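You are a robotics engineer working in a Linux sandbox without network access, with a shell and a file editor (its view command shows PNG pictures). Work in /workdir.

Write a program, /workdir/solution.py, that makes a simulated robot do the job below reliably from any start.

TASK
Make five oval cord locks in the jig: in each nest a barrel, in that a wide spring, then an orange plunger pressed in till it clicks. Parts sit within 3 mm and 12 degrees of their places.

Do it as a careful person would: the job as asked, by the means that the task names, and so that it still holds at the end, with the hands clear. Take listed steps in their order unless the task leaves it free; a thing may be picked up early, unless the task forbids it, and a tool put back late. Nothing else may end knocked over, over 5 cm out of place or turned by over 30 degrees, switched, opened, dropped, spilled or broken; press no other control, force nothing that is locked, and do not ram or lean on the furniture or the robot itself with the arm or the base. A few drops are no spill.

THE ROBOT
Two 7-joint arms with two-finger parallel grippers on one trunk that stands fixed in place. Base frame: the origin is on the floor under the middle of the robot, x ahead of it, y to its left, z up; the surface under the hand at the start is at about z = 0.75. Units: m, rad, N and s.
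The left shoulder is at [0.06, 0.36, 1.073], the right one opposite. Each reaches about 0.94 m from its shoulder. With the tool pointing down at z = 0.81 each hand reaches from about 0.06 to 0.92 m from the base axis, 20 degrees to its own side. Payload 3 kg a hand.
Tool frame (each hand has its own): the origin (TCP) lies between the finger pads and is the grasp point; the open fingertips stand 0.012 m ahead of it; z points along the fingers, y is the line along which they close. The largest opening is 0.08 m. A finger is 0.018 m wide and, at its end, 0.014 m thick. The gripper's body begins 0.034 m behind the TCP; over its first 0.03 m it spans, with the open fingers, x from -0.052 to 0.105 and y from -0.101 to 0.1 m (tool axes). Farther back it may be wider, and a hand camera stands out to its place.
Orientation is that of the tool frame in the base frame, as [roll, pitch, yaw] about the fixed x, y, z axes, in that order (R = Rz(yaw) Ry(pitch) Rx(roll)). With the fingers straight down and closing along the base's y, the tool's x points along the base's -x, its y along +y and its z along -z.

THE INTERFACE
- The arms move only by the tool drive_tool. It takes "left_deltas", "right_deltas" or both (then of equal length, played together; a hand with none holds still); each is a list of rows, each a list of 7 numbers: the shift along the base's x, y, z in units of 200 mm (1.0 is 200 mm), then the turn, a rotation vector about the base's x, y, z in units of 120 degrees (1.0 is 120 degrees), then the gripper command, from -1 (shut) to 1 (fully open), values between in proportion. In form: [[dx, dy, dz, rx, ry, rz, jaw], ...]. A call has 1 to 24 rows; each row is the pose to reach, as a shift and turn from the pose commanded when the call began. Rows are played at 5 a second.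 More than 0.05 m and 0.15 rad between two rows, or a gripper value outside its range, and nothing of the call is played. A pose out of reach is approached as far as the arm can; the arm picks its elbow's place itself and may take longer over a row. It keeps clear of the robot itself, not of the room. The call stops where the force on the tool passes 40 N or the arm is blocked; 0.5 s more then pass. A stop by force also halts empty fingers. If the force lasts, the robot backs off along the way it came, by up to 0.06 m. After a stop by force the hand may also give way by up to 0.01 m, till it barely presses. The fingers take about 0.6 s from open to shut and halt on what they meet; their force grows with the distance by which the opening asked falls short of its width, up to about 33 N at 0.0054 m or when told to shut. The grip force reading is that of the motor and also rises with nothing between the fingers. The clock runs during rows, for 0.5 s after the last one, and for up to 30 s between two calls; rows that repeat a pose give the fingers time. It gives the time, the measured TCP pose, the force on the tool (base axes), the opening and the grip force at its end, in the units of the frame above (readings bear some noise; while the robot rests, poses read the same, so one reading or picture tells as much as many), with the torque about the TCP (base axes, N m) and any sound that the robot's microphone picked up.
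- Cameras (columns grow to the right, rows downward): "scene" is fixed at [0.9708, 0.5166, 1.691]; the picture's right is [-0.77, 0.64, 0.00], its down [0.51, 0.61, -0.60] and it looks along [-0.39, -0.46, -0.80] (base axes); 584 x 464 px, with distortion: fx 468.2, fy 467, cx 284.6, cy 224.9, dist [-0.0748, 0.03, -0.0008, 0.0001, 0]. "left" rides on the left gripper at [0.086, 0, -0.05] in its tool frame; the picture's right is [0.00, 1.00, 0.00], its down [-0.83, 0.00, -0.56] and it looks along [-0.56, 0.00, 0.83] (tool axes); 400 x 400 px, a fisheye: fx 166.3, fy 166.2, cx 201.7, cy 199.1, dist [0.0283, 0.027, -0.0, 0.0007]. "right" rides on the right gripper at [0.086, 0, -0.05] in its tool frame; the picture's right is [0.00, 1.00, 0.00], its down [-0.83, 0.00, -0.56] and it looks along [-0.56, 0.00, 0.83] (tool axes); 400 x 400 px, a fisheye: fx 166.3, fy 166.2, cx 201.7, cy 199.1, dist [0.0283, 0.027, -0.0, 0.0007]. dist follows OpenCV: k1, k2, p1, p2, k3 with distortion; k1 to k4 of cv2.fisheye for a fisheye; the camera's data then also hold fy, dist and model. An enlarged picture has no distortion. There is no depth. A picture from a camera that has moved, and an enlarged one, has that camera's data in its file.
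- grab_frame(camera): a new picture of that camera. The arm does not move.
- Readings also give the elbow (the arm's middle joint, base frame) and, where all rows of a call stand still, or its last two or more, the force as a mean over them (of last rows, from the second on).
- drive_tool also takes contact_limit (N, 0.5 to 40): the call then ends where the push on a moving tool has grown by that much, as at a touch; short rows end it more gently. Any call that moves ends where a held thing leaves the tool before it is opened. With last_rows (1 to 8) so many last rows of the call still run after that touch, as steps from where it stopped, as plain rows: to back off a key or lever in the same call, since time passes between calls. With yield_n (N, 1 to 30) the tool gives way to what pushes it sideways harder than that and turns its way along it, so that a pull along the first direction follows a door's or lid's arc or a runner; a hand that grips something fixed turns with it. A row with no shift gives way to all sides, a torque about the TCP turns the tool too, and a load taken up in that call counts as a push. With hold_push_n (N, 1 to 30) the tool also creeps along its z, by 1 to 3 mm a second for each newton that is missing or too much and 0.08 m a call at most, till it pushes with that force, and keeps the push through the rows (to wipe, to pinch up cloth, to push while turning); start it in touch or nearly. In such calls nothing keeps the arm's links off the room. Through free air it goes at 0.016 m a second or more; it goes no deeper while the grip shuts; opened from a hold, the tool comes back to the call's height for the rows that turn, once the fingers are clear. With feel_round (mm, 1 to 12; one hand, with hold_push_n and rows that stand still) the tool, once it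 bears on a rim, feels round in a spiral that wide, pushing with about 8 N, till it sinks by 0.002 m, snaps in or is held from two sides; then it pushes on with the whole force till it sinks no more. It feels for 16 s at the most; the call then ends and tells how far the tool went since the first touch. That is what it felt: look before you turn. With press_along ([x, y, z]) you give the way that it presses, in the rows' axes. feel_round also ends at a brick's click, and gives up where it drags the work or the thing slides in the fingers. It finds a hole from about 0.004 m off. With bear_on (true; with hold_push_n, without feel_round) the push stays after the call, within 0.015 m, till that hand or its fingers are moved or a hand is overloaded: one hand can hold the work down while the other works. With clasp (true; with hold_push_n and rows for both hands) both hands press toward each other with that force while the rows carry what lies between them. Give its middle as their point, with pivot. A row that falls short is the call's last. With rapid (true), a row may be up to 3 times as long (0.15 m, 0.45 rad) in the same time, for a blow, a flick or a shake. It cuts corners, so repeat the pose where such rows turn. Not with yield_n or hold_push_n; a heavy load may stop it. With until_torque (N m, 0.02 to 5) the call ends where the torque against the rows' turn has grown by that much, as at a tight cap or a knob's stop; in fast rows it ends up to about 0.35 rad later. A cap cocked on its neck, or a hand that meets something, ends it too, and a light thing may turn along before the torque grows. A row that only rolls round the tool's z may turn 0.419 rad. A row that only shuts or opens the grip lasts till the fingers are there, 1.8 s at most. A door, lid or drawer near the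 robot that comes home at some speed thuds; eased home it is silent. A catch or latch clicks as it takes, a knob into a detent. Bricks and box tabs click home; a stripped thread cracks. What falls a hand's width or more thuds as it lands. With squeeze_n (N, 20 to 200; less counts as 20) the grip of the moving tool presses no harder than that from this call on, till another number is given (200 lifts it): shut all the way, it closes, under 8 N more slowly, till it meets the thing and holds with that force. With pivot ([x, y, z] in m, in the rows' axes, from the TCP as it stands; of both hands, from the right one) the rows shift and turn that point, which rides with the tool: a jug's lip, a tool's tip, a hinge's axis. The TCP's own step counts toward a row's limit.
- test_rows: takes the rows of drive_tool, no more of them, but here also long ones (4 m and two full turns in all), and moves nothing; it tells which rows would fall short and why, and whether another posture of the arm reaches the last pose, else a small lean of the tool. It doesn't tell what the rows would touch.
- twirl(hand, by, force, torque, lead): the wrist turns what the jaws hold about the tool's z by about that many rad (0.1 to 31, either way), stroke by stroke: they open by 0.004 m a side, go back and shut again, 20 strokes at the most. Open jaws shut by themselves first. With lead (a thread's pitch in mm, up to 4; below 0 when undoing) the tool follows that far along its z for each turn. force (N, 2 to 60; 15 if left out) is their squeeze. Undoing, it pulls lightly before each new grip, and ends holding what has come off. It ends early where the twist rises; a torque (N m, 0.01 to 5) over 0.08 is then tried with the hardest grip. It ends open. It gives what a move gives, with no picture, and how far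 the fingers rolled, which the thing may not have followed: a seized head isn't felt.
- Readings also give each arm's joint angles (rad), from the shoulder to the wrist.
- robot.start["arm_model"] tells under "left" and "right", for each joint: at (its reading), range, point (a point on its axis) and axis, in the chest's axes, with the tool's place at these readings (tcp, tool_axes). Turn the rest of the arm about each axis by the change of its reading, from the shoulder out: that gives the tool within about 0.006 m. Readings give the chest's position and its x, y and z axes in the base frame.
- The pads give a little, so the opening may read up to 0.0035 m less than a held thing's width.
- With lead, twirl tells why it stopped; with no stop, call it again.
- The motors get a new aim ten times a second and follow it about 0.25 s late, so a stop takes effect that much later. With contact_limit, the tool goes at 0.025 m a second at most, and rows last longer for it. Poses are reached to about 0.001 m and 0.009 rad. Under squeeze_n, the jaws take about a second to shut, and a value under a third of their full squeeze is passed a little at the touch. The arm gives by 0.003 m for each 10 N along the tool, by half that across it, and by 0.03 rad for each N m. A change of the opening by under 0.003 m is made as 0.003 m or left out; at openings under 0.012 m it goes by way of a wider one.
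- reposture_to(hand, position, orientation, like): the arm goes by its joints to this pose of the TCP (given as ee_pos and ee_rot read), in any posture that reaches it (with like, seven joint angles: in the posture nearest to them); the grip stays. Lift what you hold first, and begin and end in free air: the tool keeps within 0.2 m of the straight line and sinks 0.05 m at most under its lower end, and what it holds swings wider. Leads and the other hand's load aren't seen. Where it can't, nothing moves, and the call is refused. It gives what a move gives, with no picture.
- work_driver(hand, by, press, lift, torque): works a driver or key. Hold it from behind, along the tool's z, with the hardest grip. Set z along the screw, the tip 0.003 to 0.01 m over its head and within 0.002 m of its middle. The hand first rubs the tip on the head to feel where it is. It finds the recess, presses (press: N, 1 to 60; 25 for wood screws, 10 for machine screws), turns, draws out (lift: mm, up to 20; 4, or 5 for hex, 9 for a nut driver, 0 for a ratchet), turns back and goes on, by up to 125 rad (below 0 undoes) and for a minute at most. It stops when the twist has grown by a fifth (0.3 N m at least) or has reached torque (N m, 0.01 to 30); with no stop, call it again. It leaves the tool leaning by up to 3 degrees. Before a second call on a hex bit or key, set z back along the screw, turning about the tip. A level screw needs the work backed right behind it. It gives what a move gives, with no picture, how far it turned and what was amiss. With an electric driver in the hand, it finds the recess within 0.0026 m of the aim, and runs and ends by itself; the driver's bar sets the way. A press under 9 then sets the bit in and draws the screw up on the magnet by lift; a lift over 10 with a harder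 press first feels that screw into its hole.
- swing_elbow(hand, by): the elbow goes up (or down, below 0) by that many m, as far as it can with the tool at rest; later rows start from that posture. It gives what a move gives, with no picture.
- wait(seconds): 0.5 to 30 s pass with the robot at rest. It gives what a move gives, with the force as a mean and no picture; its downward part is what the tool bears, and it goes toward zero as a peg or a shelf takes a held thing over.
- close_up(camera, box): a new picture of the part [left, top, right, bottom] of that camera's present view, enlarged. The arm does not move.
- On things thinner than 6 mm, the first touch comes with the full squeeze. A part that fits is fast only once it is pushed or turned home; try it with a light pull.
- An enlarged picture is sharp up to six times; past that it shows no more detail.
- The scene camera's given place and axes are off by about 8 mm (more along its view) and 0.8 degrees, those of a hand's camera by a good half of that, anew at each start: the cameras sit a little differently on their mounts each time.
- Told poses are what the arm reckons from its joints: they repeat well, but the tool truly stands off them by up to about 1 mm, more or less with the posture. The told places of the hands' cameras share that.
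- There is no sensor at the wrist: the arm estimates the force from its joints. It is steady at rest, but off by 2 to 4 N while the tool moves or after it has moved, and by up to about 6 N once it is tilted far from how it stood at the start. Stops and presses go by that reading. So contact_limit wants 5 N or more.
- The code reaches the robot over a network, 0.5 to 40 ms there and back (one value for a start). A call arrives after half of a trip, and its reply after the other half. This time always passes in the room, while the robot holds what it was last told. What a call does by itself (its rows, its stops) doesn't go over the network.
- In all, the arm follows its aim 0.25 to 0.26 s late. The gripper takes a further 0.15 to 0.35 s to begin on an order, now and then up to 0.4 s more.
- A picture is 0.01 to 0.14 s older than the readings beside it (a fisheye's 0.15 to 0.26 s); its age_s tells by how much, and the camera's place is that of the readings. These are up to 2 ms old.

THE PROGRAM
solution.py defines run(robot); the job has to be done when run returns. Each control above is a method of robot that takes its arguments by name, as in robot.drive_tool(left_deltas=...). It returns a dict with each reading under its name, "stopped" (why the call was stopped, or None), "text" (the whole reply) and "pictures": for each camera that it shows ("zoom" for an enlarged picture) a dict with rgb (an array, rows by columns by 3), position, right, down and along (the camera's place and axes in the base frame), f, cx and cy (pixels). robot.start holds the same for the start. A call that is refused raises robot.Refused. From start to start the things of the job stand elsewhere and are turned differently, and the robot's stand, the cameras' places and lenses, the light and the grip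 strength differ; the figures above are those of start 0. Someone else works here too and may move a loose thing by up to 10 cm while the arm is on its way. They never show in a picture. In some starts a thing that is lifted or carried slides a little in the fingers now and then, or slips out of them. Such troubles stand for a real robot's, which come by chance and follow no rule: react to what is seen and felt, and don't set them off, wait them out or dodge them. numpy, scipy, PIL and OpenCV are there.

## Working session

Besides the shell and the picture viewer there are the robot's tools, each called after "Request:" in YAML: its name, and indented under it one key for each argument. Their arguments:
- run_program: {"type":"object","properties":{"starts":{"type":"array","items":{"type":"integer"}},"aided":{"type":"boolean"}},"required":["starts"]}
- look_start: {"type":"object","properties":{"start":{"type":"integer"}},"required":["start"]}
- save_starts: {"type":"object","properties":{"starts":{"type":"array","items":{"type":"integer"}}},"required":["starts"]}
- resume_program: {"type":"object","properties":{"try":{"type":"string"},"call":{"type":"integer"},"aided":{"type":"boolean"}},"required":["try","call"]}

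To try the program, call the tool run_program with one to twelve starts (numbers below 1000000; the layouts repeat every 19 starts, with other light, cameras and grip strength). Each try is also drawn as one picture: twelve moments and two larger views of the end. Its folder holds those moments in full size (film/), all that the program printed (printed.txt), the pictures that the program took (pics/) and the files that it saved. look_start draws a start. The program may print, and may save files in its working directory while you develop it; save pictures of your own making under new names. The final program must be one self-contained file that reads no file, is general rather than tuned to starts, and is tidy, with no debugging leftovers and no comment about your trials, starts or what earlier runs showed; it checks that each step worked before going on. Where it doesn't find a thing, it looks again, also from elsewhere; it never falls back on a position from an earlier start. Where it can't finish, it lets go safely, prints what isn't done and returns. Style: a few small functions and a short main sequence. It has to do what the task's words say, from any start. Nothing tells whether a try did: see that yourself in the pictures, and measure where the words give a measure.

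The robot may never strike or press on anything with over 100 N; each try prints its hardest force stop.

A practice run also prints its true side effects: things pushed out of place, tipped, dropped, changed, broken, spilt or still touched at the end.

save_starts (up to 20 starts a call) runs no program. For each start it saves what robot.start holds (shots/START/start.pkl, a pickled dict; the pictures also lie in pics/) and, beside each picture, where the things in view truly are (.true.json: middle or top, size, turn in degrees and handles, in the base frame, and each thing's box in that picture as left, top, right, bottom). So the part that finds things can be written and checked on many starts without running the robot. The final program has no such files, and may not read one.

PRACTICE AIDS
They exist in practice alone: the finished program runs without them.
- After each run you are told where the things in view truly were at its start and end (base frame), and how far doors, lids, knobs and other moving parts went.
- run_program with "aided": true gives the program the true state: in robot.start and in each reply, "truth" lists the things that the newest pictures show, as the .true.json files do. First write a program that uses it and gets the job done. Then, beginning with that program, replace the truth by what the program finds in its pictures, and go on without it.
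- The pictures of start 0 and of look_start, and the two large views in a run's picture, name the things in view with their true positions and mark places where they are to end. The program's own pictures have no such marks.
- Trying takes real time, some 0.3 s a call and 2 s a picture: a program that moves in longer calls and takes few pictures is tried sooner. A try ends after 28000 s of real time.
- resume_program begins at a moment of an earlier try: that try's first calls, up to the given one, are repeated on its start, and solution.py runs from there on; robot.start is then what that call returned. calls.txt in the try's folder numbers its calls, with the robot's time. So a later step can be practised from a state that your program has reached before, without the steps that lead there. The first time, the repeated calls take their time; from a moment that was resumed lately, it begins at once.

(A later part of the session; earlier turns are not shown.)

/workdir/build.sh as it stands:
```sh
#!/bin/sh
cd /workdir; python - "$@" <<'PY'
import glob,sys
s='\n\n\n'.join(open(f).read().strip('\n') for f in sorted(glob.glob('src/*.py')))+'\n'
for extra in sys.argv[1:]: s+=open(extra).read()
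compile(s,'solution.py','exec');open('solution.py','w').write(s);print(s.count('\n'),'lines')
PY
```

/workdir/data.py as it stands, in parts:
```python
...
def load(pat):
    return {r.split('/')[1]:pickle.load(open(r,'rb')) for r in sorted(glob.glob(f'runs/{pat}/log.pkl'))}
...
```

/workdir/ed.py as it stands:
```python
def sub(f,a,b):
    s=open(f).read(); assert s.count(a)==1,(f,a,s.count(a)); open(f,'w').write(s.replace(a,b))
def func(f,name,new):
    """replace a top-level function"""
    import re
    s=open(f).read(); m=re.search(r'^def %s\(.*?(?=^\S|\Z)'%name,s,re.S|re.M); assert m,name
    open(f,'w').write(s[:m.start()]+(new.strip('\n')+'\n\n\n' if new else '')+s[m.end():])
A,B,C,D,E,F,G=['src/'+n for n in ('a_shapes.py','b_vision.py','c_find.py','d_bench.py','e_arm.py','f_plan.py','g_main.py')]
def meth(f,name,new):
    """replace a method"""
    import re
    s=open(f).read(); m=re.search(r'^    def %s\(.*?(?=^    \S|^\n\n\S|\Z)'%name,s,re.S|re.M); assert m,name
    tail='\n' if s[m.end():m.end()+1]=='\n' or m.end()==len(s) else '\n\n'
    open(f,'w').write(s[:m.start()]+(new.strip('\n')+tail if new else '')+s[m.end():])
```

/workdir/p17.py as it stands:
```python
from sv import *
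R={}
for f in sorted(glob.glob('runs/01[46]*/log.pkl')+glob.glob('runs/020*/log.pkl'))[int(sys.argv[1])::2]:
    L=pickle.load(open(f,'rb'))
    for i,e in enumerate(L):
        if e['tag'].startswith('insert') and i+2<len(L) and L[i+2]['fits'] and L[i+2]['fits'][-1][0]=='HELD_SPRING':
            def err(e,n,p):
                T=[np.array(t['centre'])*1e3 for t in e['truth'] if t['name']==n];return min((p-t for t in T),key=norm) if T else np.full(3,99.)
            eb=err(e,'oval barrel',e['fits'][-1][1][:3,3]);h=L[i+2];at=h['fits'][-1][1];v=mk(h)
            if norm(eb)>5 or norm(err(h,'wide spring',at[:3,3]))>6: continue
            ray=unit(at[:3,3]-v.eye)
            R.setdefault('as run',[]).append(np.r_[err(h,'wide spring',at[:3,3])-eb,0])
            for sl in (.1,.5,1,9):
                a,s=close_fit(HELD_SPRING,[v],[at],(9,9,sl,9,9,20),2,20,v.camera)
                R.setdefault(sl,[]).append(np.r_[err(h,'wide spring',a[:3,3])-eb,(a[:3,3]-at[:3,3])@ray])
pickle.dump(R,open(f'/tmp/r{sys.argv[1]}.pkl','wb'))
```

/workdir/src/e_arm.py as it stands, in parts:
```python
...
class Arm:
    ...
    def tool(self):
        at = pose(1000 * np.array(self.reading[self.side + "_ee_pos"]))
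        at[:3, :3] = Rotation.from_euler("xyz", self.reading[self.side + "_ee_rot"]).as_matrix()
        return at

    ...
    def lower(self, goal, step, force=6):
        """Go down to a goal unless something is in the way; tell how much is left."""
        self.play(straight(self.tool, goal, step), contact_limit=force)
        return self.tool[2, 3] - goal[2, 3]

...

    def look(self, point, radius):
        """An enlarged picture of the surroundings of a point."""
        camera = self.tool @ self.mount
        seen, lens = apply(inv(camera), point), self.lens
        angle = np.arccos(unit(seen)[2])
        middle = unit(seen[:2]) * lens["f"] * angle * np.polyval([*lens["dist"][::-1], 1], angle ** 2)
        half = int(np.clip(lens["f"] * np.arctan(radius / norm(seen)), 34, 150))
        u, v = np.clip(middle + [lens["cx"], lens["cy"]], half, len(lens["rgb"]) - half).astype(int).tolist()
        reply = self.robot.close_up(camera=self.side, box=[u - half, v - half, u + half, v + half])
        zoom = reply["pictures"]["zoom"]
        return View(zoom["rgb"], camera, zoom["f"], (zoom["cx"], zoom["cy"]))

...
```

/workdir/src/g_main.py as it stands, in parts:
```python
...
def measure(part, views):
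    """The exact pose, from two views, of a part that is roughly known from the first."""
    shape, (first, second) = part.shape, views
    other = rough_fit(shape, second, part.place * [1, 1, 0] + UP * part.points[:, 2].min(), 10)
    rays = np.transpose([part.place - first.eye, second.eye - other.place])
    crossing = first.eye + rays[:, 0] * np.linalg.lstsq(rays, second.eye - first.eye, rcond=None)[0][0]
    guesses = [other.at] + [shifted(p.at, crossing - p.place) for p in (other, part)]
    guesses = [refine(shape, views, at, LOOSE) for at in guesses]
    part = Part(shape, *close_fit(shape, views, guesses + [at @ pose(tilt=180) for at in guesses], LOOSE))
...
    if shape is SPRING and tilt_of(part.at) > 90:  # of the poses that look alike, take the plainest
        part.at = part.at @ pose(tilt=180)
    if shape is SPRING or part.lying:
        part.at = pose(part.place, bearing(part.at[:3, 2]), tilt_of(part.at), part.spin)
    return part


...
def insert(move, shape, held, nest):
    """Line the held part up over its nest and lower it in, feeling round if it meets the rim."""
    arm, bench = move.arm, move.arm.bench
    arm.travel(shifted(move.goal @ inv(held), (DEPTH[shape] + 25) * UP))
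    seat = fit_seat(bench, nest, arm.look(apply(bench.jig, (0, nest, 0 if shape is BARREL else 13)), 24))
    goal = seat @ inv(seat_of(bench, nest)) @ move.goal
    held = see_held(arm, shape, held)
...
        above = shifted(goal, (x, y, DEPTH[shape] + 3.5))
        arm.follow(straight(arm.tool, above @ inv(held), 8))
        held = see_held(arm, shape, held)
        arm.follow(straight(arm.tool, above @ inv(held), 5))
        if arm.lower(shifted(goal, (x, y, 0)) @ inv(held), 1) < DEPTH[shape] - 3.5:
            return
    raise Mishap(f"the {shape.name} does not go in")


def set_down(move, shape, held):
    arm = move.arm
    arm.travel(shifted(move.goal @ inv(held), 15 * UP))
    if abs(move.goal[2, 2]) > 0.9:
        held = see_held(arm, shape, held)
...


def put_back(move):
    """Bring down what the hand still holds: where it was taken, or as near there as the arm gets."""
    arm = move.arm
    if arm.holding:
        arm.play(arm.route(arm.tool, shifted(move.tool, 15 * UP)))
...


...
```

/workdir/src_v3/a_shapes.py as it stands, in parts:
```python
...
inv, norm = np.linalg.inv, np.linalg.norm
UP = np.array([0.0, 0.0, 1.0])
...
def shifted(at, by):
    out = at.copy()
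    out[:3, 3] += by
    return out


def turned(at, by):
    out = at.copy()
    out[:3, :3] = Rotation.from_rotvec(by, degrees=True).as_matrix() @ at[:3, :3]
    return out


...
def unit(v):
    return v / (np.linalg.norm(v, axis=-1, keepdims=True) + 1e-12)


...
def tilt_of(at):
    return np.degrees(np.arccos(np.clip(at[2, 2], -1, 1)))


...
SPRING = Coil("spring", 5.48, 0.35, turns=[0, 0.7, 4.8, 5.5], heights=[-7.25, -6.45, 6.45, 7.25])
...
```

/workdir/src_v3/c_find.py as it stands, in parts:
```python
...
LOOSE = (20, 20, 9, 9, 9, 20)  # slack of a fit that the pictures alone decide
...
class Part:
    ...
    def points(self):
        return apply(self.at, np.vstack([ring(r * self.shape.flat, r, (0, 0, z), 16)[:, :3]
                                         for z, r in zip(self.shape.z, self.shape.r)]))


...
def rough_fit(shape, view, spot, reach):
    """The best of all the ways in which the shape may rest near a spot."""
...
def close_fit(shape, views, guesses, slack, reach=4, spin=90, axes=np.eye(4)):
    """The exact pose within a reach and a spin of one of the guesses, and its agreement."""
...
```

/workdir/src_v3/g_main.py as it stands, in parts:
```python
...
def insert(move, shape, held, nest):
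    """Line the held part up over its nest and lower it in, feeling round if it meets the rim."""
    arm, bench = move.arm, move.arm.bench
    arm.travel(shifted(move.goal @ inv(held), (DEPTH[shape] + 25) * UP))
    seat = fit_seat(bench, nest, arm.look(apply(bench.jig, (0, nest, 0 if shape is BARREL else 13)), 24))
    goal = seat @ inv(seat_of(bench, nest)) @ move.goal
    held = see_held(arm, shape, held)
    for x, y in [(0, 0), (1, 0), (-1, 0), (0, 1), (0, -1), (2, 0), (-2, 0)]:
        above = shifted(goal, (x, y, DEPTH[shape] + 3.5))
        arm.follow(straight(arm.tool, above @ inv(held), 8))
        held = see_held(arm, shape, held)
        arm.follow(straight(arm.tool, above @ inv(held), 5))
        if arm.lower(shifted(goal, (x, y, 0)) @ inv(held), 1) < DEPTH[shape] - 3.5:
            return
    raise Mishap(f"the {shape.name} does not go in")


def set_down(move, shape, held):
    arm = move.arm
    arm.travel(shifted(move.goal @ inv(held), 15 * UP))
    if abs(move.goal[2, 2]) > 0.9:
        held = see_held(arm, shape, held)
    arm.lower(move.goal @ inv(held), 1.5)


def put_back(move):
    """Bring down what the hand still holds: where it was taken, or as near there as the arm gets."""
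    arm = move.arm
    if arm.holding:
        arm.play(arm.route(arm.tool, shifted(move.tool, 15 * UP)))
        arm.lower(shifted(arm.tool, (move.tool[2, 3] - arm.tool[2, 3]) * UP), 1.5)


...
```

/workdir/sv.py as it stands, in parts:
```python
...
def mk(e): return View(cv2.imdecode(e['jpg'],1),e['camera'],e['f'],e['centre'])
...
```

```bash
cd /workdir; for f in runs/01[246]*/log.txt runs/020*/log.txt; do awk -v f=$f '/ fit #/{s=$5;t=$4;p=$0} /lower left/ && t~/see_held.insert/ {if(s=="PLUNGER"&&$4>5||s=="HELD_SPRING"&&$4>2.5&&f!~/46/) print substr(f,6,11),$4,p; t=""}' $f; done | sed 's/see_held.insert//' | cut -c1-150; python - <<'E'
from ed import *
sub(G,'for x, y in [(0, 0), (1, 0), (-1, 0), (0, 1), (0, -1), (2, 0), (-2, 0)]:','for x, y in [(0, 0), (-1.6, 0), (1.6, 0), (0, 1.4), (0, -1.4), (-3, 0), (3, 0)]:')
sub(G,'''    if shape is SPRING and tilt_of(part.at) > 90:  # of''','''    if part.lying:  # it may be propped on an edge
        pivot = unit(np.cross(UP, part.at[:3, 2]))
        guesses = [turned(part.at, by * pivot) for by in (-24, -16, -8, 8, 16, 24)]
        part = max(part, Part(shape, *close_fit(shape, views, guesses, LOOSE, spin=20)), key=lambda p: p.score)
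    if shape is SPRING and tilt_of(part.at) > 90:  # of''')
sub(G,'''        part = max(part, Part(shape, *close_fit(shape, views, guesses, LOOSE, spin=20)), key=lambda p: p.score)
''','''        propped = Part(shape, *close_fit(shape, views, guesses, LOOSE, spin=20))
        part = propped if propped.score > part.score + 0.03 else part
''')
sub(G,'''    arm.lower(move.goal @ inv(held), 1.5)
''','''    arm.rest(move.goal @ inv(held))
''')
sub(G,'arm.lower(shifted(arm.tool, (move.tool[2, 3] - arm.tool[2, 3]) * UP), 1.5)','arm.rest(shifted(arm.tool, (move.tool[2, 3] - arm.tool[2, 3]) * UP))')
sub(E,'''    def look(self, point, radius):''','''    def rest(self, goal):
        """Lower what the hand holds till it rests; an early touch counts only if it is felt twice."""
        if self.lower(goal, 1.5) > 4:
            self.lower(goal, 1.5)

    def look(self, point, radius):''')
E
cat > p18.py <<'E'
from sv import *
for f in sorted(glob.glob('runs/01[046]*/log.pkl')+glob.glob('runs/020*/log.pkl'))[int(sys.argv[1])::2]:
    L=pickle.load(open(f,'rb'))
    for i,e in enumerate(L):
        if 'inspect' in e['tag'] and len(e['fits'])==1 and 'inspect' in L[i-1]['tag'] and e['f']>1.3*L[i-1]['f']:
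            n,at,s=e['fits'][-1]
            if .38<s<.66 and 20<tilt_of(at)<160:
                sh=eval(n);v=[mk(L[i-1]),mk(e)];p=measure(rough_fit(sh,v[0],at[:3,3]*[1,1,0]+UP*Part(sh,at).points[:,2].min(),17),v)
                t=min((t for t in e['truth'] if sh.name in t['name']),key=lambda t:norm(np.array(t['centre'])*1e3-p.place))
                print(f[5:16],i,n[0],'%.2f>%.2f'%(s,p.score),'tilt %.0f>%.0f true %d'%(tilt_of(at),tilt_of(p.at),t['tilt']),'err %.1f'%norm(np.array(t['centre'])*1e3-p.place),flush=True)
E
python p18.py 0 & python p18.py 1; wait
```

```text
012_start5/ 6.8 1022.5   fit #138  HELD_SPRING 0.56 [684.3 -70.7 810. ] yaw 85 tilt 3 err [-1.7 -0.7 -0. ] yaw 0 tilt 2
012_start5/ 6.9 1028.2   fit #139  HELD_SPRING 0.57 [685.4 -69.7 809.7] yaw 86 tilt 2 err [-2.6 -0.7  0.7] yaw 0 tilt 1
014_start5/ 9.8 1105.9   fit #145  PLUNGER 0.78 [684.2 -71.6 817.2] yaw 90 tilt 1 err [ 0.2 -0.6  0.2] yaw 0 tilt -0
014_start5/ 14.4 1111.2   fit #146  PLUNGER 0.78 [684.1 -71.1 819.8] yaw 91 tilt 1 err [ 1.1 -0.1 -0.2] yaw -0 tilt -0
014_start5/ 11.4 1115.6   fit #147  PLUNGER 0.78 [683.1 -70.9 818.8] yaw 91 tilt 1 err [ 0.1 -0.9 -0.2] yaw -0 tilt 0
014_start5/ 10.8 1120.8   fit #148  PLUNGER 0.78 [683.5 -70.  819.2] yaw 91 tilt 1 err [ 0.5 -1.   0.2] yaw 1 tilt 0
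014_start5/ 10.1 1126.1   fit #149  PLUNGER 0.79 [683.8 -72.2 817.6] yaw 91 tilt 1 err [ 0.8 -0.2 -0.4] yaw 1 tilt -1
014_start5/ 10.2 1131.8   fit #150  PLUNGER 0.79 [685.6 -71.8 817.3] yaw 90 tilt 1 err [ 0.6 -0.8 -0.7] yaw 0 tilt 0
014_start5/ 11.7 1137.8   fit #151  PLUNGER 0.79 [681.1 -70.7 819.5] yaw 91 tilt 2 err [ 1.1 -0.7 -0.5] yaw 1 tilt -0
016_start17 9.0 1114.3   fit #146  PLUNGER 0.72 [734.9 120.9 817.1] yaw 91 tilt 0 err [-0.1 -1.1  0.1] yaw -0 tilt -1
016_start17 8.0 1119.7   fit #147  PLUNGER 0.71 [735.5 120.4 817.4] yaw 90 tilt 0 err [ 0.5 -0.6 -0.6] yaw 0 tilt -1
010_start3/ 187 P 0.62>0.83 tilt 109>115 true 115 err 0.8
014_start11 31 B 0.54>0.54 tilt 92>92 true 92 err 1.2
014_start10 81 S 0.45>0.65 tilt 90>89 true 90 err 0.9
014_start11 142 P 0.64>0.64 tilt 86>86 true 85 err 2.2
014_start10 84 S 0.63>0.63 tilt 91>89 true 90 err 1.0
016_start12 46 B 0.58>0.57 tilt 93>93 true 92 err 1.3
014_start13 87 S 0.60>0.58 tilt 91>89 true 90 err 1.5
016_start16 22 B 0.61>0.61 tilt 93>93 true 92 err 1.6
014_start5/ 73 B 0.61>0.61 tilt 93>93 true 92 err 1.3
016_start16 33 B 0.65>0.65 tilt 88>88 true 88 err 1.2
014_start5/ 87 B 0.58>0.58 tilt 93>93 true 92 err 1.8
020_start55 22 B 0.64>0.64 tilt 92>92 true 92 err 1.5
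016_start0/ 22 B 0.65>0.65 tilt 92>92 true 92 err 1.4
020_start41 80 S 0.64>0.64 tilt 90>90 true 90 err 1.7
020_start41 121 P 0.47>0.77 tilt 101>115 true 115 err 1.6
020_start43 32 B 0.60>0.60 tilt 92>92 true 92 err 2.5
020_start43 56 B 0.66>0.65 tilt 93>93 true 92 err 2.4
020_start54 86 S 0.65>0.65 tilt 90>90 true 90 err 0.9
```

```bash
cd /workdir; awk 'length>110{print FILENAME":"FNR}' src/*.py; ./build.sh devtail.py
```

```text
1306 lines
```

Request:
run_program:
  starts: [44,45,47,48,49,51,53,56,73,57]
  aided: true

```text
start 44: the program ran to its end; ended at 1197 s after 568 calls; force stops 0; side effects: none; picture: runs/023_start44/film.png
truly, at the start (base frame, m): oval barrel middle [0.653, 0.048, 0.773], turned -83.0 degrees; wide spring middle [0.785, 0.152, 0.766], turned 159.0 degrees; oval barrel middle [0.58, 0.156, 0.773], turned -177.0 degrees; wide spring middle [0.677, 0.134, 0.768], turned -56.0 degrees; oval barrel middle [0.583, 0.009, 0.773], turned -78.0 degrees; wide spring middle [0.648, 0.323, 0.757], turned -116.0 degrees; oval barrel middle [0.619, 0.102, 0.773], turned 136.0 degrees; wide spring middle [0.775, 0.193, 0.766], turned 124.0 degrees; oval barrel middle [0.628, -0.259, 0.773], turned 158.0 degrees; wide spring middle [0.566, -0.146, 0.766], turned 154.0 degrees; oval plunger middle [0.654, -0.205, 0.766], turned 6.0 degrees; oval plunger middle [0.598, -0.305, 0.766], turned -149.0 degrees; oval plunger middle [0.636, -0.124, 0.766], turned 20.0 degrees; oval plunger middle [0.63, 0.006, 0.766], turned 31.0 degrees; oval plunger middle [0.539, -0.304, 0.759], turned 169.0 degrees; cord lock barrel middle [0.786, 0.352, 0.758], turned -149.0 degrees
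truly, at the end (base frame, m): oval barrel middle [0.735, 0.072, 0.785], turned -89.0 degrees; oval barrel middle [0.736, -0.066, 0.785], turned 91.0 degrees; wide spring middle [0.735, 0.027, 0.781], turned -30.0 degrees; oval barrel middle [0.735, -0.021, 0.785], turned -90.0 degrees; oval barrel middle [0.736, 0.027, 0.785], turned 90.0 degrees; oval barrel middle [0.735, -0.111, 0.785], turned 90.0 degrees; wide spring middle [0.736, -0.111, 0.781], turned 133.0 degrees; oval plunger middle [0.735, 0.072, 0.803], turned 92.0 degrees; oval plunger middle [0.735, -0.111, 0.803], turned 90.0 degrees; oval plunger middle [0.735, -0.021, 0.803], turned 91.0 degrees; oval plunger middle [0.736, 0.027, 0.803], turned 91.0 degrees; oval plunger middle [0.736, -0.066, 0.803], turned 92.0 degrees
Looking again: the spring has moved.
All five cord locks are made.
time 1197 pics 173 cpu 170

start 45: the program ran to its end; ended at 1312 s after 519 calls; force stops 0; side effects: none; picture: runs/023_start45/film.png
truly, at the start (base frame, m): oval barrel middle [0.511, -0.241, 0.773], turned -137.0 degrees; wide spring middle [0.5, 0.014, 0.757], turned -25.0 degrees; oval barrel middle [0.644, -0.177, 0.773], turned 64.0 degrees; oval barrel middle [0.536, 0.221, 0.773], turned 145.0 degrees; wide spring middle [0.658, 0.308, 0.757], turned -26.0 degrees; oval barrel middle [0.618, 0.106, 0.773], turned 48.0 degrees; wide spring middle [0.536, 0.072, 0.766], turned 145.0 degrees; oval barrel middle [0.625, -0.106, 0.773], turned -40.0 degrees; wide spring middle [0.62, 0.2, 0.768], turned -39.0 degrees; oval plunger middle [0.502, -0.324, 0.762], turned -105.0 degrees; oval plunger middle [0.612, -0.065, 0.766], turned -19.0 degrees; oval plunger middle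 [0.617, 0.044, 0.766], turned 96.0 degrees; oval plunger middle [0.636, -0.293, 0.766], turned 120.0 degrees; oval plunger middle [0.588, -0.197, 0.766], turned -49.0 degrees; cord lock barrel middle [0.736, 0.352, 0.758], turned -149.0 degrees; cord lock plunger middle [0.778, 0.232, 0.754], turned 30.0 degrees
truly, at the end (base frame, m): oval barrel middle [0.685, -0.112, 0.785], turned 91.0 degrees; wide spring middle [0.684, -0.112, 0.781], turned -24.0 degrees; oval barrel middle [0.686, -0.02, 0.785], turned 90.0 degrees; wide spring middle [0.749, 0.093, 0.757], turned 173.0 degrees; oval barrel middle [0.685, -0.066, 0.785], turned 90.0 degrees; oval barrel middle [0.685, 0.026, 0.785], turned 90.0 degrees; wide spring middle [0.685, -0.068, 0.781], turned 50.0 degrees; oval barrel middle [0.686, 0.072, 0.785], turned -89.0 degrees; oval plunger middle [0.502, -0.325, 0.762], turned -105.0 degrees; oval plunger middle [0.612, -0.065, 0.766], turned -19.0 degrees; oval plunger middle [0.617, 0.044, 0.766], turned 96.0 degrees; oval plunger middle [0.636, -0.293, 0.766], turned 120.0 degrees; oval plunger middle [0.588, -0.197, 0.766], turned -49.0 degrees; cord lock plunger middle [0.783, 0.12, 0.754], turned 10.0 degrees; cord lock plunger middle [0.784, 0.142, 0.754], turned -132.0 degrees; cord lock plunger middle [0.797, 0.125, 0.754], turned -162.0 degrees
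Looking again: no grip on the spring is free.
Looking again: no grip on the spring is free.
Looking again: no grip on the spring is free.
Looking again: no grip on the spring is free.
Looking again: no grip on the spring is free.
Looking again: no grip on the spring is free.
aborted
time 1312 pics 201 cpu 400

start 47: the program ran to its end; ended at 1177 s after 573 calls; force stops 0; side effects: none; picture: runs/023_start47/film.png
truly, at the start (base frame, m): oval barrel middle [0.625, -0.124, 0.773], turned 111.0 degrees; wide spring middle [0.636, -0.168, 0.766], turned 35.0 degrees; oval barrel middle [0.52, 0.237, 0.773], turned 99.0 degrees; wide spring middle [0.501, 0.142, 0.756], turned -84.0 degrees; oval barrel middle [0.699, -0.287, 0.773], turned 22.0 degrees; wide spring middle [0.717, 0.289, 0.766], turned -156.0 degrees; oval barrel middle [0.676, -0.178, 0.773], turned 74.0 degrees; wide spring middle [0.66, 0.148, 0.768], turned -108.0 degrees; oval barrel middle [0.513, -0.098, 0.773], turned 122.0 degrees; wide spring middle [0.545, 0.181, 0.766], turned -43.0 degrees; oval plunger middle [0.65, -0.229, 0.766], turned 56.0 degrees; oval plunger middle [0.63, 0.037, 0.766], turned -26.0 degrees; oval plunger middle [0.497, -0.322, 0.759], turned 144.0 degrees; oval plunger middle [0.566, -0.084, 0.766], turned 173.0 degrees; oval plunger middle [0.495, -0.17, 0.758], turned 42.0 degrees; cord lock leaflet middle [0.768, -0.496, 0.883], turned -165.0 degrees
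truly, at the end (base frame, m): oval barrel middle [0.685, 0.072, 0.785], turned 89.0 degrees; wide spring middle [0.686, -0.112, 0.781], turned 30.0 degrees; oval barrel middle [0.686, 0.026, 0.785], turned 91.0 degrees; wide spring middle [0.685, -0.066, 0.781], turned 76.0 degrees; oval barrel middle [0.685, -0.112, 0.785], turned 91.0 degrees; wide spring middle [0.685, 0.073, 0.781], turned 108.0 degrees; oval barrel middle [0.685, -0.021, 0.785], turned 91.0 degrees; oval barrel middle [0.686, -0.065, 0.785], turned 90.0 degrees; wide spring middle [0.685, 0.024, 0.781], turned -64.0 degrees; oval plunger middle [0.686, -0.065, 0.803], turned 90.0 degrees; oval plunger middle [0.685, 0.072, 0.803], turned 90.0 degrees; oval plunger middle [0.685, -0.112, 0.803], turned 90.0 degrees; oval plunger middle [0.686, 0.026, 0.803], turned 90.0 degrees; oval plunger middle [0.685, -0.021, 0.803], turned 91.0 degrees
All five cord locks are made.
time 1177 pics 156 cpu 151

start 48: the program ran to its end; ended at 1518 s after 697 calls; force stops 0; side effects: none; picture: runs/023_start48/film.png
truly, at the start (base frame, m): oval barrel middle [0.554, 0.039, 0.773], turned -83.0 degrees; wide spring middle [0.767, 0.202, 0.756], turned 93.0 degrees; oval barrel middle [0.517, -0.184, 0.773], turned -3.0 degrees; wide spring middle [0.526, 0.077, 0.766], turned 162.0 degrees; oval barrel middle [0.547, -0.346, 0.773], turned -124.0 degrees; wide spring middle [0.597, 0.284, 0.757], turned -18.0 degrees; oval barrel middle [0.581, -0.146, 0.773], turned 45.0 degrees; wide spring middle [0.581, 0.078, 0.766], turned 165.0 degrees; oval barrel middle [0.533, -0.145, 0.773], turned -25.0 degrees; wide spring middle [0.728, 0.078, 0.766], turned 171.0 degrees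; oval plunger middle [0.597, -0.018, 0.766], turned -179.0 degrees; oval plunger middle [0.493, -0.354, 0.757], turned 17.0 degrees; oval plunger middle [0.494, -0.012, 0.758], turned 140.0 degrees; oval plunger middle [0.5, -0.035, 0.759], turned 0.0 degrees; oval plunger middle [0.628, -0.088, 0.766], turned -100.0 degrees; cord lock barrel middle [0.736, 0.302, 0.758], turned -149.0 degrees
truly, at the end (base frame, m): oval barrel middle [0.685, 0.022, 0.785], turned -90.0 degrees; wide spring middle [0.684, 0.021, 0.781], turned 53.0 degrees; oval barrel middle [0.685, -0.115, 0.785], turned -90.0 degrees; wide spring middle [0.686, -0.165, 0.781], turned 39.0 degrees; oval barrel middle [0.686, -0.162, 0.785], turned -90.0 degrees; wide spring middle [0.686, -0.023, 0.781], turned -154.0 degrees; oval barrel middle [0.686, -0.024, 0.785], turned -90.0 degrees; wide spring middle [0.685, -0.115, 0.781], turned 124.0 degrees; oval barrel middle [0.686, -0.07, 0.785], turned 90.0 degrees; wide spring middle [0.687, -0.069, 0.781], turned -152.0 degrees; oval plunger middle [0.686, -0.07, 0.803], turned 90.0 degrees; oval plunger middle [0.686, -0.162, 0.803], turned 90.0 degrees; oval plunger middle [0.686, -0.024, 0.803], turned 89.0 degrees; oval plunger middle [0.685, 0.022, 0.803], turned -89.0 degrees; oval plunger middle [0.685, -0.115, 0.803], turned 90.0 degrees
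Looking again: the barrel slipped out of the fingers.
Looking again: no grip on the spring is free.
Looking again: no grip on the plunger is free.
All five cord locks are made.
time 1518 pics 209 cpu 272

start 49: the program ran to its end; ended at 1510 s after 694 calls; force stops 0; side effects: none; picture: runs/023_start49/film.png
truly, at the start (base frame, m): oval barrel middle [0.518, -0.234, 0.76], turned 97.0 degrees; wide spring middle [0.663, -0.006, 0.766], turned -50.0 degrees; oval barrel middle [0.519, 0.149, 0.76], turned -87.0 degrees; wide spring middle [0.797, 0.005, 0.757], turned -83.0 degrees; oval barrel middle [0.565, -0.169, 0.773], turned 52.0 degrees; wide spring middle [0.659, 0.213, 0.757], turned -130.0 degrees; oval barrel middle [0.606, 0.04, 0.773], turned -135.0 degrees; wide spring middle [0.579, -0.07, 0.766], turned -169.0 degrees; oval barrel middle [0.52, -0.433, 0.762], turned -97.0 degrees; wide spring middle [0.781, 0.062, 0.766], turned 140.0 degrees; oval plunger middle [0.736, -0.364, 0.766], turned 7.0 degrees; oval plunger middle [0.652, -0.185, 0.766], turned -62.0 degrees; oval plunger middle [0.678, -0.132, 0.766], turned -131.0 degrees; oval plunger middle [0.685, -0.32, 0.766], turned 127.0 degrees; oval plunger middle [0.611, -0.11, 0.766], turned 125.0 degrees; cord lock board middle [0.675, -0.12, 0.759], turned -90.0 degrees
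truly, at the end (base frame, m): oval barrel middle [0.735, -0.028, 0.785], turned -90.0 degrees; oval barrel middle [0.735, -0.073, 0.785], turned 90.0 degrees; oval barrel middle [0.736, -0.165, 0.785], turned -90.0 degrees; wide spring middle [0.734, -0.074, 0.781], turned 101.0 degrees; oval barrel middle [0.735, -0.119, 0.785], turned 90.0 degrees; wide spring middle [0.734, -0.212, 0.781], turned 136.0 degrees; oval barrel middle [0.735, -0.211, 0.785], turned 91.0 degrees; wide spring middle [0.735, -0.027, 0.781], turned 120.0 degrees; oval plunger middle [0.735, -0.028, 0.803], turned -90.0 degrees; oval plunger middle [0.736, -0.165, 0.803], turned 89.0 degrees; oval plunger middle [0.735, -0.119, 0.803], turned 91.0 degrees; oval plunger middle [0.735, -0.211, 0.803], turned 92.0 degrees; oval plunger middle [0.735, -0.073, 0.803], turned 87.0 degrees
Looking again: no grip on the spring is free.
Looking again: the plunger does not sit where it was put.
Looking again: the right hand did not arrive (stopped in row 10 (right hand): the held thing left the tool; the commanded pose is now the measured one).
All five cord locks are made.
time 1510 pics 211 cpu 271

start 51: the program ran to its end; ended at 1544 s after 705 calls; force stops 0; side effects: none; picture: runs/023_start51/film.png
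truly, at the start (base frame, m): oval barrel middle [0.638, -0.023, 0.773], turned 69.0 degrees; wide spring middle [0.702, 0.17, 0.768], turned 79.0 degrees; oval barrel middle [0.751, 0.215, 0.775], turned -159.0 degrees; oval barrel middle [0.87, 0.131, 0.76], turned 93.0 degrees; oval barrel middle [0.719, -0.086, 0.773], turned 57.0 degrees; oval barrel middle [0.624, -0.272, 0.773], turned -3.0 degrees; wide spring middle [0.602, -0.008, 0.757], turned 98.0 degrees; oval plunger middle [0.701, -0.263, 0.766], turned 174.0 degrees; oval plunger middle [0.619, -0.143, 0.766], turned 2.0 degrees; oval plunger middle [0.703, -0.198, 0.766], turned 78.0 degrees; oval plunger middle [0.644, -0.18, 0.766], turned -21.0 degrees; oval plunger middle [0.708, -0.158, 0.766], turned 75.0 degrees; cord lock board middle [0.725, -0.02, 0.759], turned -90.0 degrees; nest jig middle [0.785, -0.02, 0.77], turned -90.0 degrees; cord lock barrel middle [0.836, 0.352, 0.758], turned -149.0 degrees; cord lock barrel middle [0.883, 0.281, 0.758], turned 144.0 degrees
truly, at the end (base frame, m): oval barrel middle [0.785, 0.072, 0.785], turned 91.0 degrees; wide spring middle [0.785, 0.071, 0.781], turned -24.0 degrees; oval barrel middle [0.785, -0.065, 0.785], turned 90.0 degrees; oval barrel middle [0.786, 0.026, 0.785], turned 90.0 degrees; oval barrel middle [0.786, -0.02, 0.785], turned 90.0 degrees; wide spring middle [0.786, 0.026, 0.781], turned 75.0 degrees; oval barrel middle [0.786, -0.111, 0.785], turned -90.0 degrees; wide spring middle [0.786, -0.111, 0.781], turned -90.0 degrees; oval plunger middle [0.786, -0.111, 0.803], turned 92.0 degrees; oval plunger middle [0.786, 0.026, 0.803], turned 90.0 degrees; oval plunger middle [0.785, 0.072, 0.803], turned 90.0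 degrees; oval plunger middle [0.785, -0.065, 0.803], turned 90.0 degrees; oval plunger middle [0.786, -0.02, 0.803], turned 91.0 degrees
Looking again: the barrel has moved.
Looking again: the plunger slipped out of the fingers.
All five cord locks are made.
time 1544 pics 207 cpu 250

start 53: the program ran to its end; ended at 1015 s after 485 calls; force stops 0; side effects: none; picture: runs/023_start53/film.png
truly, at the start (base frame, m): oval barrel middle [0.615, 0.059, 0.773], turned -119.0 degrees; wide spring middle [0.829, 0.092, 0.766], turned -95.0 degrees; oval barrel middle [0.701, 0.025, 0.773], turned 23.0 degrees; wide spring middle [0.614, 0.168, 0.766], turned -163.0 degrees; oval barrel middle [0.741, 0.101, 0.775], turned -163.0 degrees; wide spring middle [0.683, 0.279, 0.757], turned 60.0 degrees; oval barrel middle [0.726, -0.15, 0.773], turned -13.0 degrees; wide spring middle [0.63, 0.023, 0.766], turned 98.0 degrees; oval barrel middle [0.698, -0.254, 0.773], turned 114.0 degrees; wide spring middle [0.834, 0.176, 0.766], turned 49.0 degrees; oval plunger middle [0.731, -0.324, 0.766], turned 111.0 degrees; oval plunger middle [0.689, -0.306, 0.766], turned -89.0 degrees; oval plunger middle [0.619, -0.227, 0.766], turned -44.0 degrees; oval plunger middle [0.596, -0.155, 0.764], turned -74.0 degrees; oval plunger middle [0.625, -0.086, 0.766], turned -126.0 degrees; cord lock board middle [0.725, -0.07, 0.759], turned -90.0 degrees
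truly, at the end (base frame, m): oval barrel middle [0.786, 0.022, 0.785], turned -90.0 degrees; wide spring middle [0.786, 0.022, 0.781], turned -86.0 degrees; oval barrel middle [0.785, -0.116, 0.785], turned -90.0 degrees; oval barrel middle [0.786, -0.024, 0.785], turned -90.0 degrees; oval barrel middle [0.786, -0.07, 0.785], turned -90.0 degrees; oval barrel middle [0.785, -0.162, 0.785], turned 90.0 degrees; wide spring middle [0.786, -0.024, 0.781], turned 35.0 degrees; oval plunger middle [0.785, -0.162, 0.803], turned 90.0 degrees; oval plunger middle [0.785, -0.116, 0.803], turned 90.0 degrees; oval plunger middle [0.786, -0.07, 0.803], turned 89.0 degrees; oval plunger middle [0.786, -0.024, 0.803], turned 89.0 degrees; oval plunger middle [0.786, 0.022, 0.803], turned 89.0 degrees
All five cord locks are made.
time 1014 pics 142 cpu 142

start 56: the program ran to its end; ended at 1275 s after 602 calls; force stops 0; side effects: none; picture: runs/023_start56/film.png
truly, at the start (base frame, m): oval barrel middle [0.634, -0.179, 0.773], turned 155.0 degrees; wide spring middle [0.618, 0.09, 0.766], turned -177.0 degrees; oval barrel middle [0.542, -0.154, 0.773], turned -142.0 degrees; wide spring middle [0.734, 0.225, 0.766], turned -46.0 degrees; oval barrel middle [0.776, 0.168, 0.76], turned 75.0 degrees; wide spring middle [0.523, 0.264, 0.766], turned -101.0 degrees; oval barrel middle [0.468, 0.011, 0.76], turned -93.0 degrees; wide spring middle [0.523, 0.128, 0.766], turned -72.0 degrees; oval barrel middle [0.557, -0.314, 0.773], turned 136.0 degrees; wide spring middle [0.551, 0.128, 0.766], turned 116.0 degrees; oval plunger middle [0.544, 0.081, 0.766], turned -66.0 degrees; oval plunger middle [0.647, -0.3, 0.766], turned -58.0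 degrees; oval plunger middle [0.534, -0.1, 0.766], turned -53.0 degrees; oval plunger middle [0.516, -0.203, 0.766], turned 124.0 degrees; oval plunger middle [0.705, -0.224, 0.766], turned -74.0 degrees; cord lock board middle [0.625, -0.02, 0.759], turned -90.0 degrees
truly, at the end (base frame, m): oval barrel middle [0.686, -0.021, 0.785], turned 90.0 degrees; oval barrel middle [0.686, 0.026, 0.785], turned 91.0 degrees; wide spring middle [0.685, 0.072, 0.781], turned -45.0 degrees; oval barrel middle [0.686, -0.066, 0.785], turned 90.0 degrees; wide spring middle [0.685, -0.066, 0.781], turned -104.0 degrees; oval barrel middle [0.685, 0.072, 0.785], turned 90.0 degrees; wide spring middle [0.685, -0.021, 0.781], turned -24.0 degrees; oval barrel middle [0.686, -0.111, 0.785], turned 90.0 degrees; wide spring middle [0.686, 0.025, 0.781], turned 7.0 degrees; oval plunger middle [0.685, 0.072, 0.803], turned 93.0 degrees; oval plunger middle [0.686, -0.111, 0.803], turned 89.0 degrees; oval plunger middle [0.686, 0.026, 0.803], turned 86.0 degrees; oval plunger middle [0.686, -0.021, 0.803], turned 90.0 degrees; oval plunger middle [0.686, -0.066, 0.803], turned 89.0 degrees
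Looking again: the right hand did not arrive (stopped in row 21 (right hand): the held thing left the tool; the commanded pose is now the measured one).
All five cord locks are made.
time 1274 pics 170 cpu 189

start 73: the program ran to its end; ended at 1378 s after 634 calls; force stops 0; side effects: none; picture: runs/023_start73/film.png
truly, at the start (base frame, m): oval barrel middle [0.475, 0.18, 0.773], turned 101.0 degrees; wide spring middle [0.552, 0.305, 0.768], turned 160.0 degrees; oval barrel middle [0.425, -0.152, 0.76], turned 89.0 degrees; wide spring middle [0.582, 0.108, 0.766], turned -145.0 degrees; oval barrel middle [0.491, 0.267, 0.773], turned -68.0 degrees; wide spring middle [0.547, 0.419, 0.757], turned -85.0 degrees; oval barrel middle [0.425, -0.076, 0.76], turned 97.0 degrees; wide spring middle [0.448, 0.313, 0.756], turned -92.0 degrees; oval barrel middle [0.526, 0.13, 0.773], turned -162.0 degrees; wide spring middle [0.521, 0.086, 0.766], turned 60.0 degrees; oval plunger middle [0.593, -0.091, 0.766], turned -7.0 degrees; oval plunger middle [0.655, -0.19, 0.766], turned -138.0 degrees; oval plunger middle [0.56, 0.065, 0.766], turned -133.0 degrees; oval plunger middle [0.66, -0.141, 0.766], turned -10.0 degrees; oval plunger middle [0.519, -0.181, 0.766], turned -108.0 degrees; cord lock leaflet middle [0.715, -0.39, 0.883], turned -165.0 degrees
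truly, at the end (base frame, m): oval barrel middle [0.635, 0.171, 0.785], turned 90.0 degrees; oval barrel middle [0.635, -0.012, 0.785], turned -90.0 degrees; oval barrel middle [0.635, 0.08, 0.785], turned -90.0 degrees; wide spring middle [0.635, 0.173, 0.781], turned 164.0 degrees; oval barrel middle [0.635, 0.034, 0.785], turned -90.0 degrees; oval barrel middle [0.635, 0.126, 0.785], turned 91.0 degrees; wide spring middle [0.636, -0.012, 0.781], turned -12.0 degrees; oval plunger middle [0.635, 0.126, 0.803], turned 92.0 degrees; oval plunger middle [0.635, -0.012, 0.803], turned 91.0 degrees; oval plunger middle [0.635, 0.171, 0.803], turned 90.0 degrees; oval plunger middle [0.635, 0.08, 0.803], turned 89.0 degrees; oval plunger middle [0.635, 0.034, 0.803], turned 88.0 degrees; tall cupboard left door middle [0.308, -0.701, 0.956], turned to 0.0 degrees (shut 0.0, open 100.0); cord lock leaflet middle [0.715, -0.39, 0.883], turned -165.0 degrees
truly, parts that move: tall cupboard left door turns from 0 (shut) to 100 (open) degrees: 0 at the start, 0 to 0 on the way, 0 at the end
Looking again: the left hand did not arrive (out of reach).
All five cord locks are made.
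time 1378 pics 170 cpu 186

start 57: the program ran to its end; ended at 1407 s after 655 calls; force stops 0; side effects: none; picture: runs/023_start57/film.png
truly, at the start (base frame, m): oval barrel middle [0.656, 0.218, 0.775], turned 25.0 degrees; wide spring middle [0.724, 0.228, 0.766], turned -26.0 degrees; oval barrel middle [0.533, 0.02, 0.773], turned -158.0 degrees; wide spring middle [0.576, 0.06, 0.766], turned 131.0 degrees; oval barrel middle [0.58, 0.22, 0.775], turned -50.0 degrees; wide spring middle [0.585, 0.337, 0.766], turned -128.0 degrees; oval barrel middle [0.599, 0.282, 0.775], turned -89.0 degrees; wide spring middle [0.655, 0.254, 0.768], turned -149.0 degrees; oval barrel middle [0.48, -0.122, 0.76], turned 81.0 degrees; wide spring middle [0.528, 0.113, 0.766], turned -102.0 degrees; oval plunger middle [0.592, -0.216, 0.766], turned -11.0 degrees; oval plunger middle [0.544, -0.259, 0.766], turned 39.0 degrees; oval plunger middle [0.692, -0.193, 0.766], turned 57.0 degrees; oval plunger middle [0.498, -0.262, 0.759], turned -16.0 degrees; oval plunger middle [0.653, -0.237, 0.766], turned -164.0 degrees; nest jig middle [0.685, 0.03, 0.77], turned -90.0 degrees
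truly, at the end (base frame, m): oval barrel middle [0.686, 0.122, 0.785], turned -90.0 degrees; oval barrel middle [0.686, 0.03, 0.785], turned 90.0 degrees; oval barrel middle [0.686, -0.016, 0.785], turned -90.0 degrees; oval barrel middle [0.685, 0.075, 0.785], turned -90.0 degrees; wide spring middle [0.685, 0.121, 0.781], turned 109.0 degrees; oval barrel middle [0.685, -0.061, 0.785], turned -90.0 degrees; wide spring middle [0.685, -0.016, 0.781], turned -62.0 degrees; oval plunger middle [0.685, 0.075, 0.803], turned 89.0 degrees; oval plunger middle [0.686, -0.016, 0.803], turned 90.0 degrees; oval plunger middle [0.686, 0.122, 0.803], turned 91.0 degrees; oval plunger middle [0.685, -0.061, 0.803], turned 91.0 degrees; oval plunger middle [0.686, 0.03, 0.803], turned 91.0 degrees; tall cupboard left door middle [0.358, -0.751, 0.956], turned to 0.0 degrees (shut 0.0, open 100.0)
truly, parts that move: tall cupboard left door turns from 0 (shut) to 100 (open) degrees: 0 at the start, 0 to 0 on the way, 0 at the end
Looking again: the spring slipped out of the fingers.
Looking again: the right hand did not arrive (stopped in row 16 (right hand): the held thing left the tool; the commanded pose is now the measured one).
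All five cord locks are made.
time 1407 pics 185 cpu 219
```

```bash
cd /workdir; ls; cat build.sh; wc -l src/*; ls runs 2>/dev/null | tail -30
```

```text
build.sh
c1.py
calf.py
calf2.py
calj.py
data.py
devlib.py
devtail.py
dv.py
ed.py
fingers.pkl
layouts.pkl
lm.py
log.txt
mi.sh
mont.py
mounts.pkl
mz.py
p1.py
p10.py
p11.py
p12.py
p13.py
p14.py
p15.py
p16.py
p17.py
p18.py
p2.py
p3.py
p4.py
p5.py
p6.py
p7.py
p8.py
p9.py
pics
pl.py
rp.py
rp2.py
runs
shots
solution.py
src
src_v1
src_v2
src_v3
st.py
start0
summ.py
sv.py
t0.py
t1.pkl
t1.py
t10.pkl
t10.py
t11.py
t12.py
t13.py
t2.py
t3.py
t4.py
t5.py
t6.py
t7.py
t8.py
t9.py
x1.py
x2.py
x3.py
#!/bin/sh
cd /workdir; python - "$@" <<'PY'
import glob,sys
s='\n\n\n'.join(open(f).read().strip('\n') for f in sorted(glob.glob('src/*.py')))+'\n'
for extra in sys.argv[1:]: s+=open(extra).read()
compile(s,'solution.py','exec');open('solution.py','w').write(s);print(s.count('\n'),'lines')
PY
  189 src/a_shapes.py
  159 src/b_vision.py
   80 src/c_find.py
   89 src/d_bench.py
  240 src/e_arm.py
  109 src/f_plan.py
  351 src/g_main.py
 1217 total
016_start17
016_start6
017_start3
018_start3
019_start38
019_start46
019_start50
019_start52
019_start54
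019_start55
020_start39
020_start40
020_start41
020_start42
020_start43
020_start46
020_start54
020_start55
021_start54
022_start54
023_start44
023_start45
023_start47
023_start48
023_start49
023_start51
023_start53
023_start56
023_start57
023_start73
```

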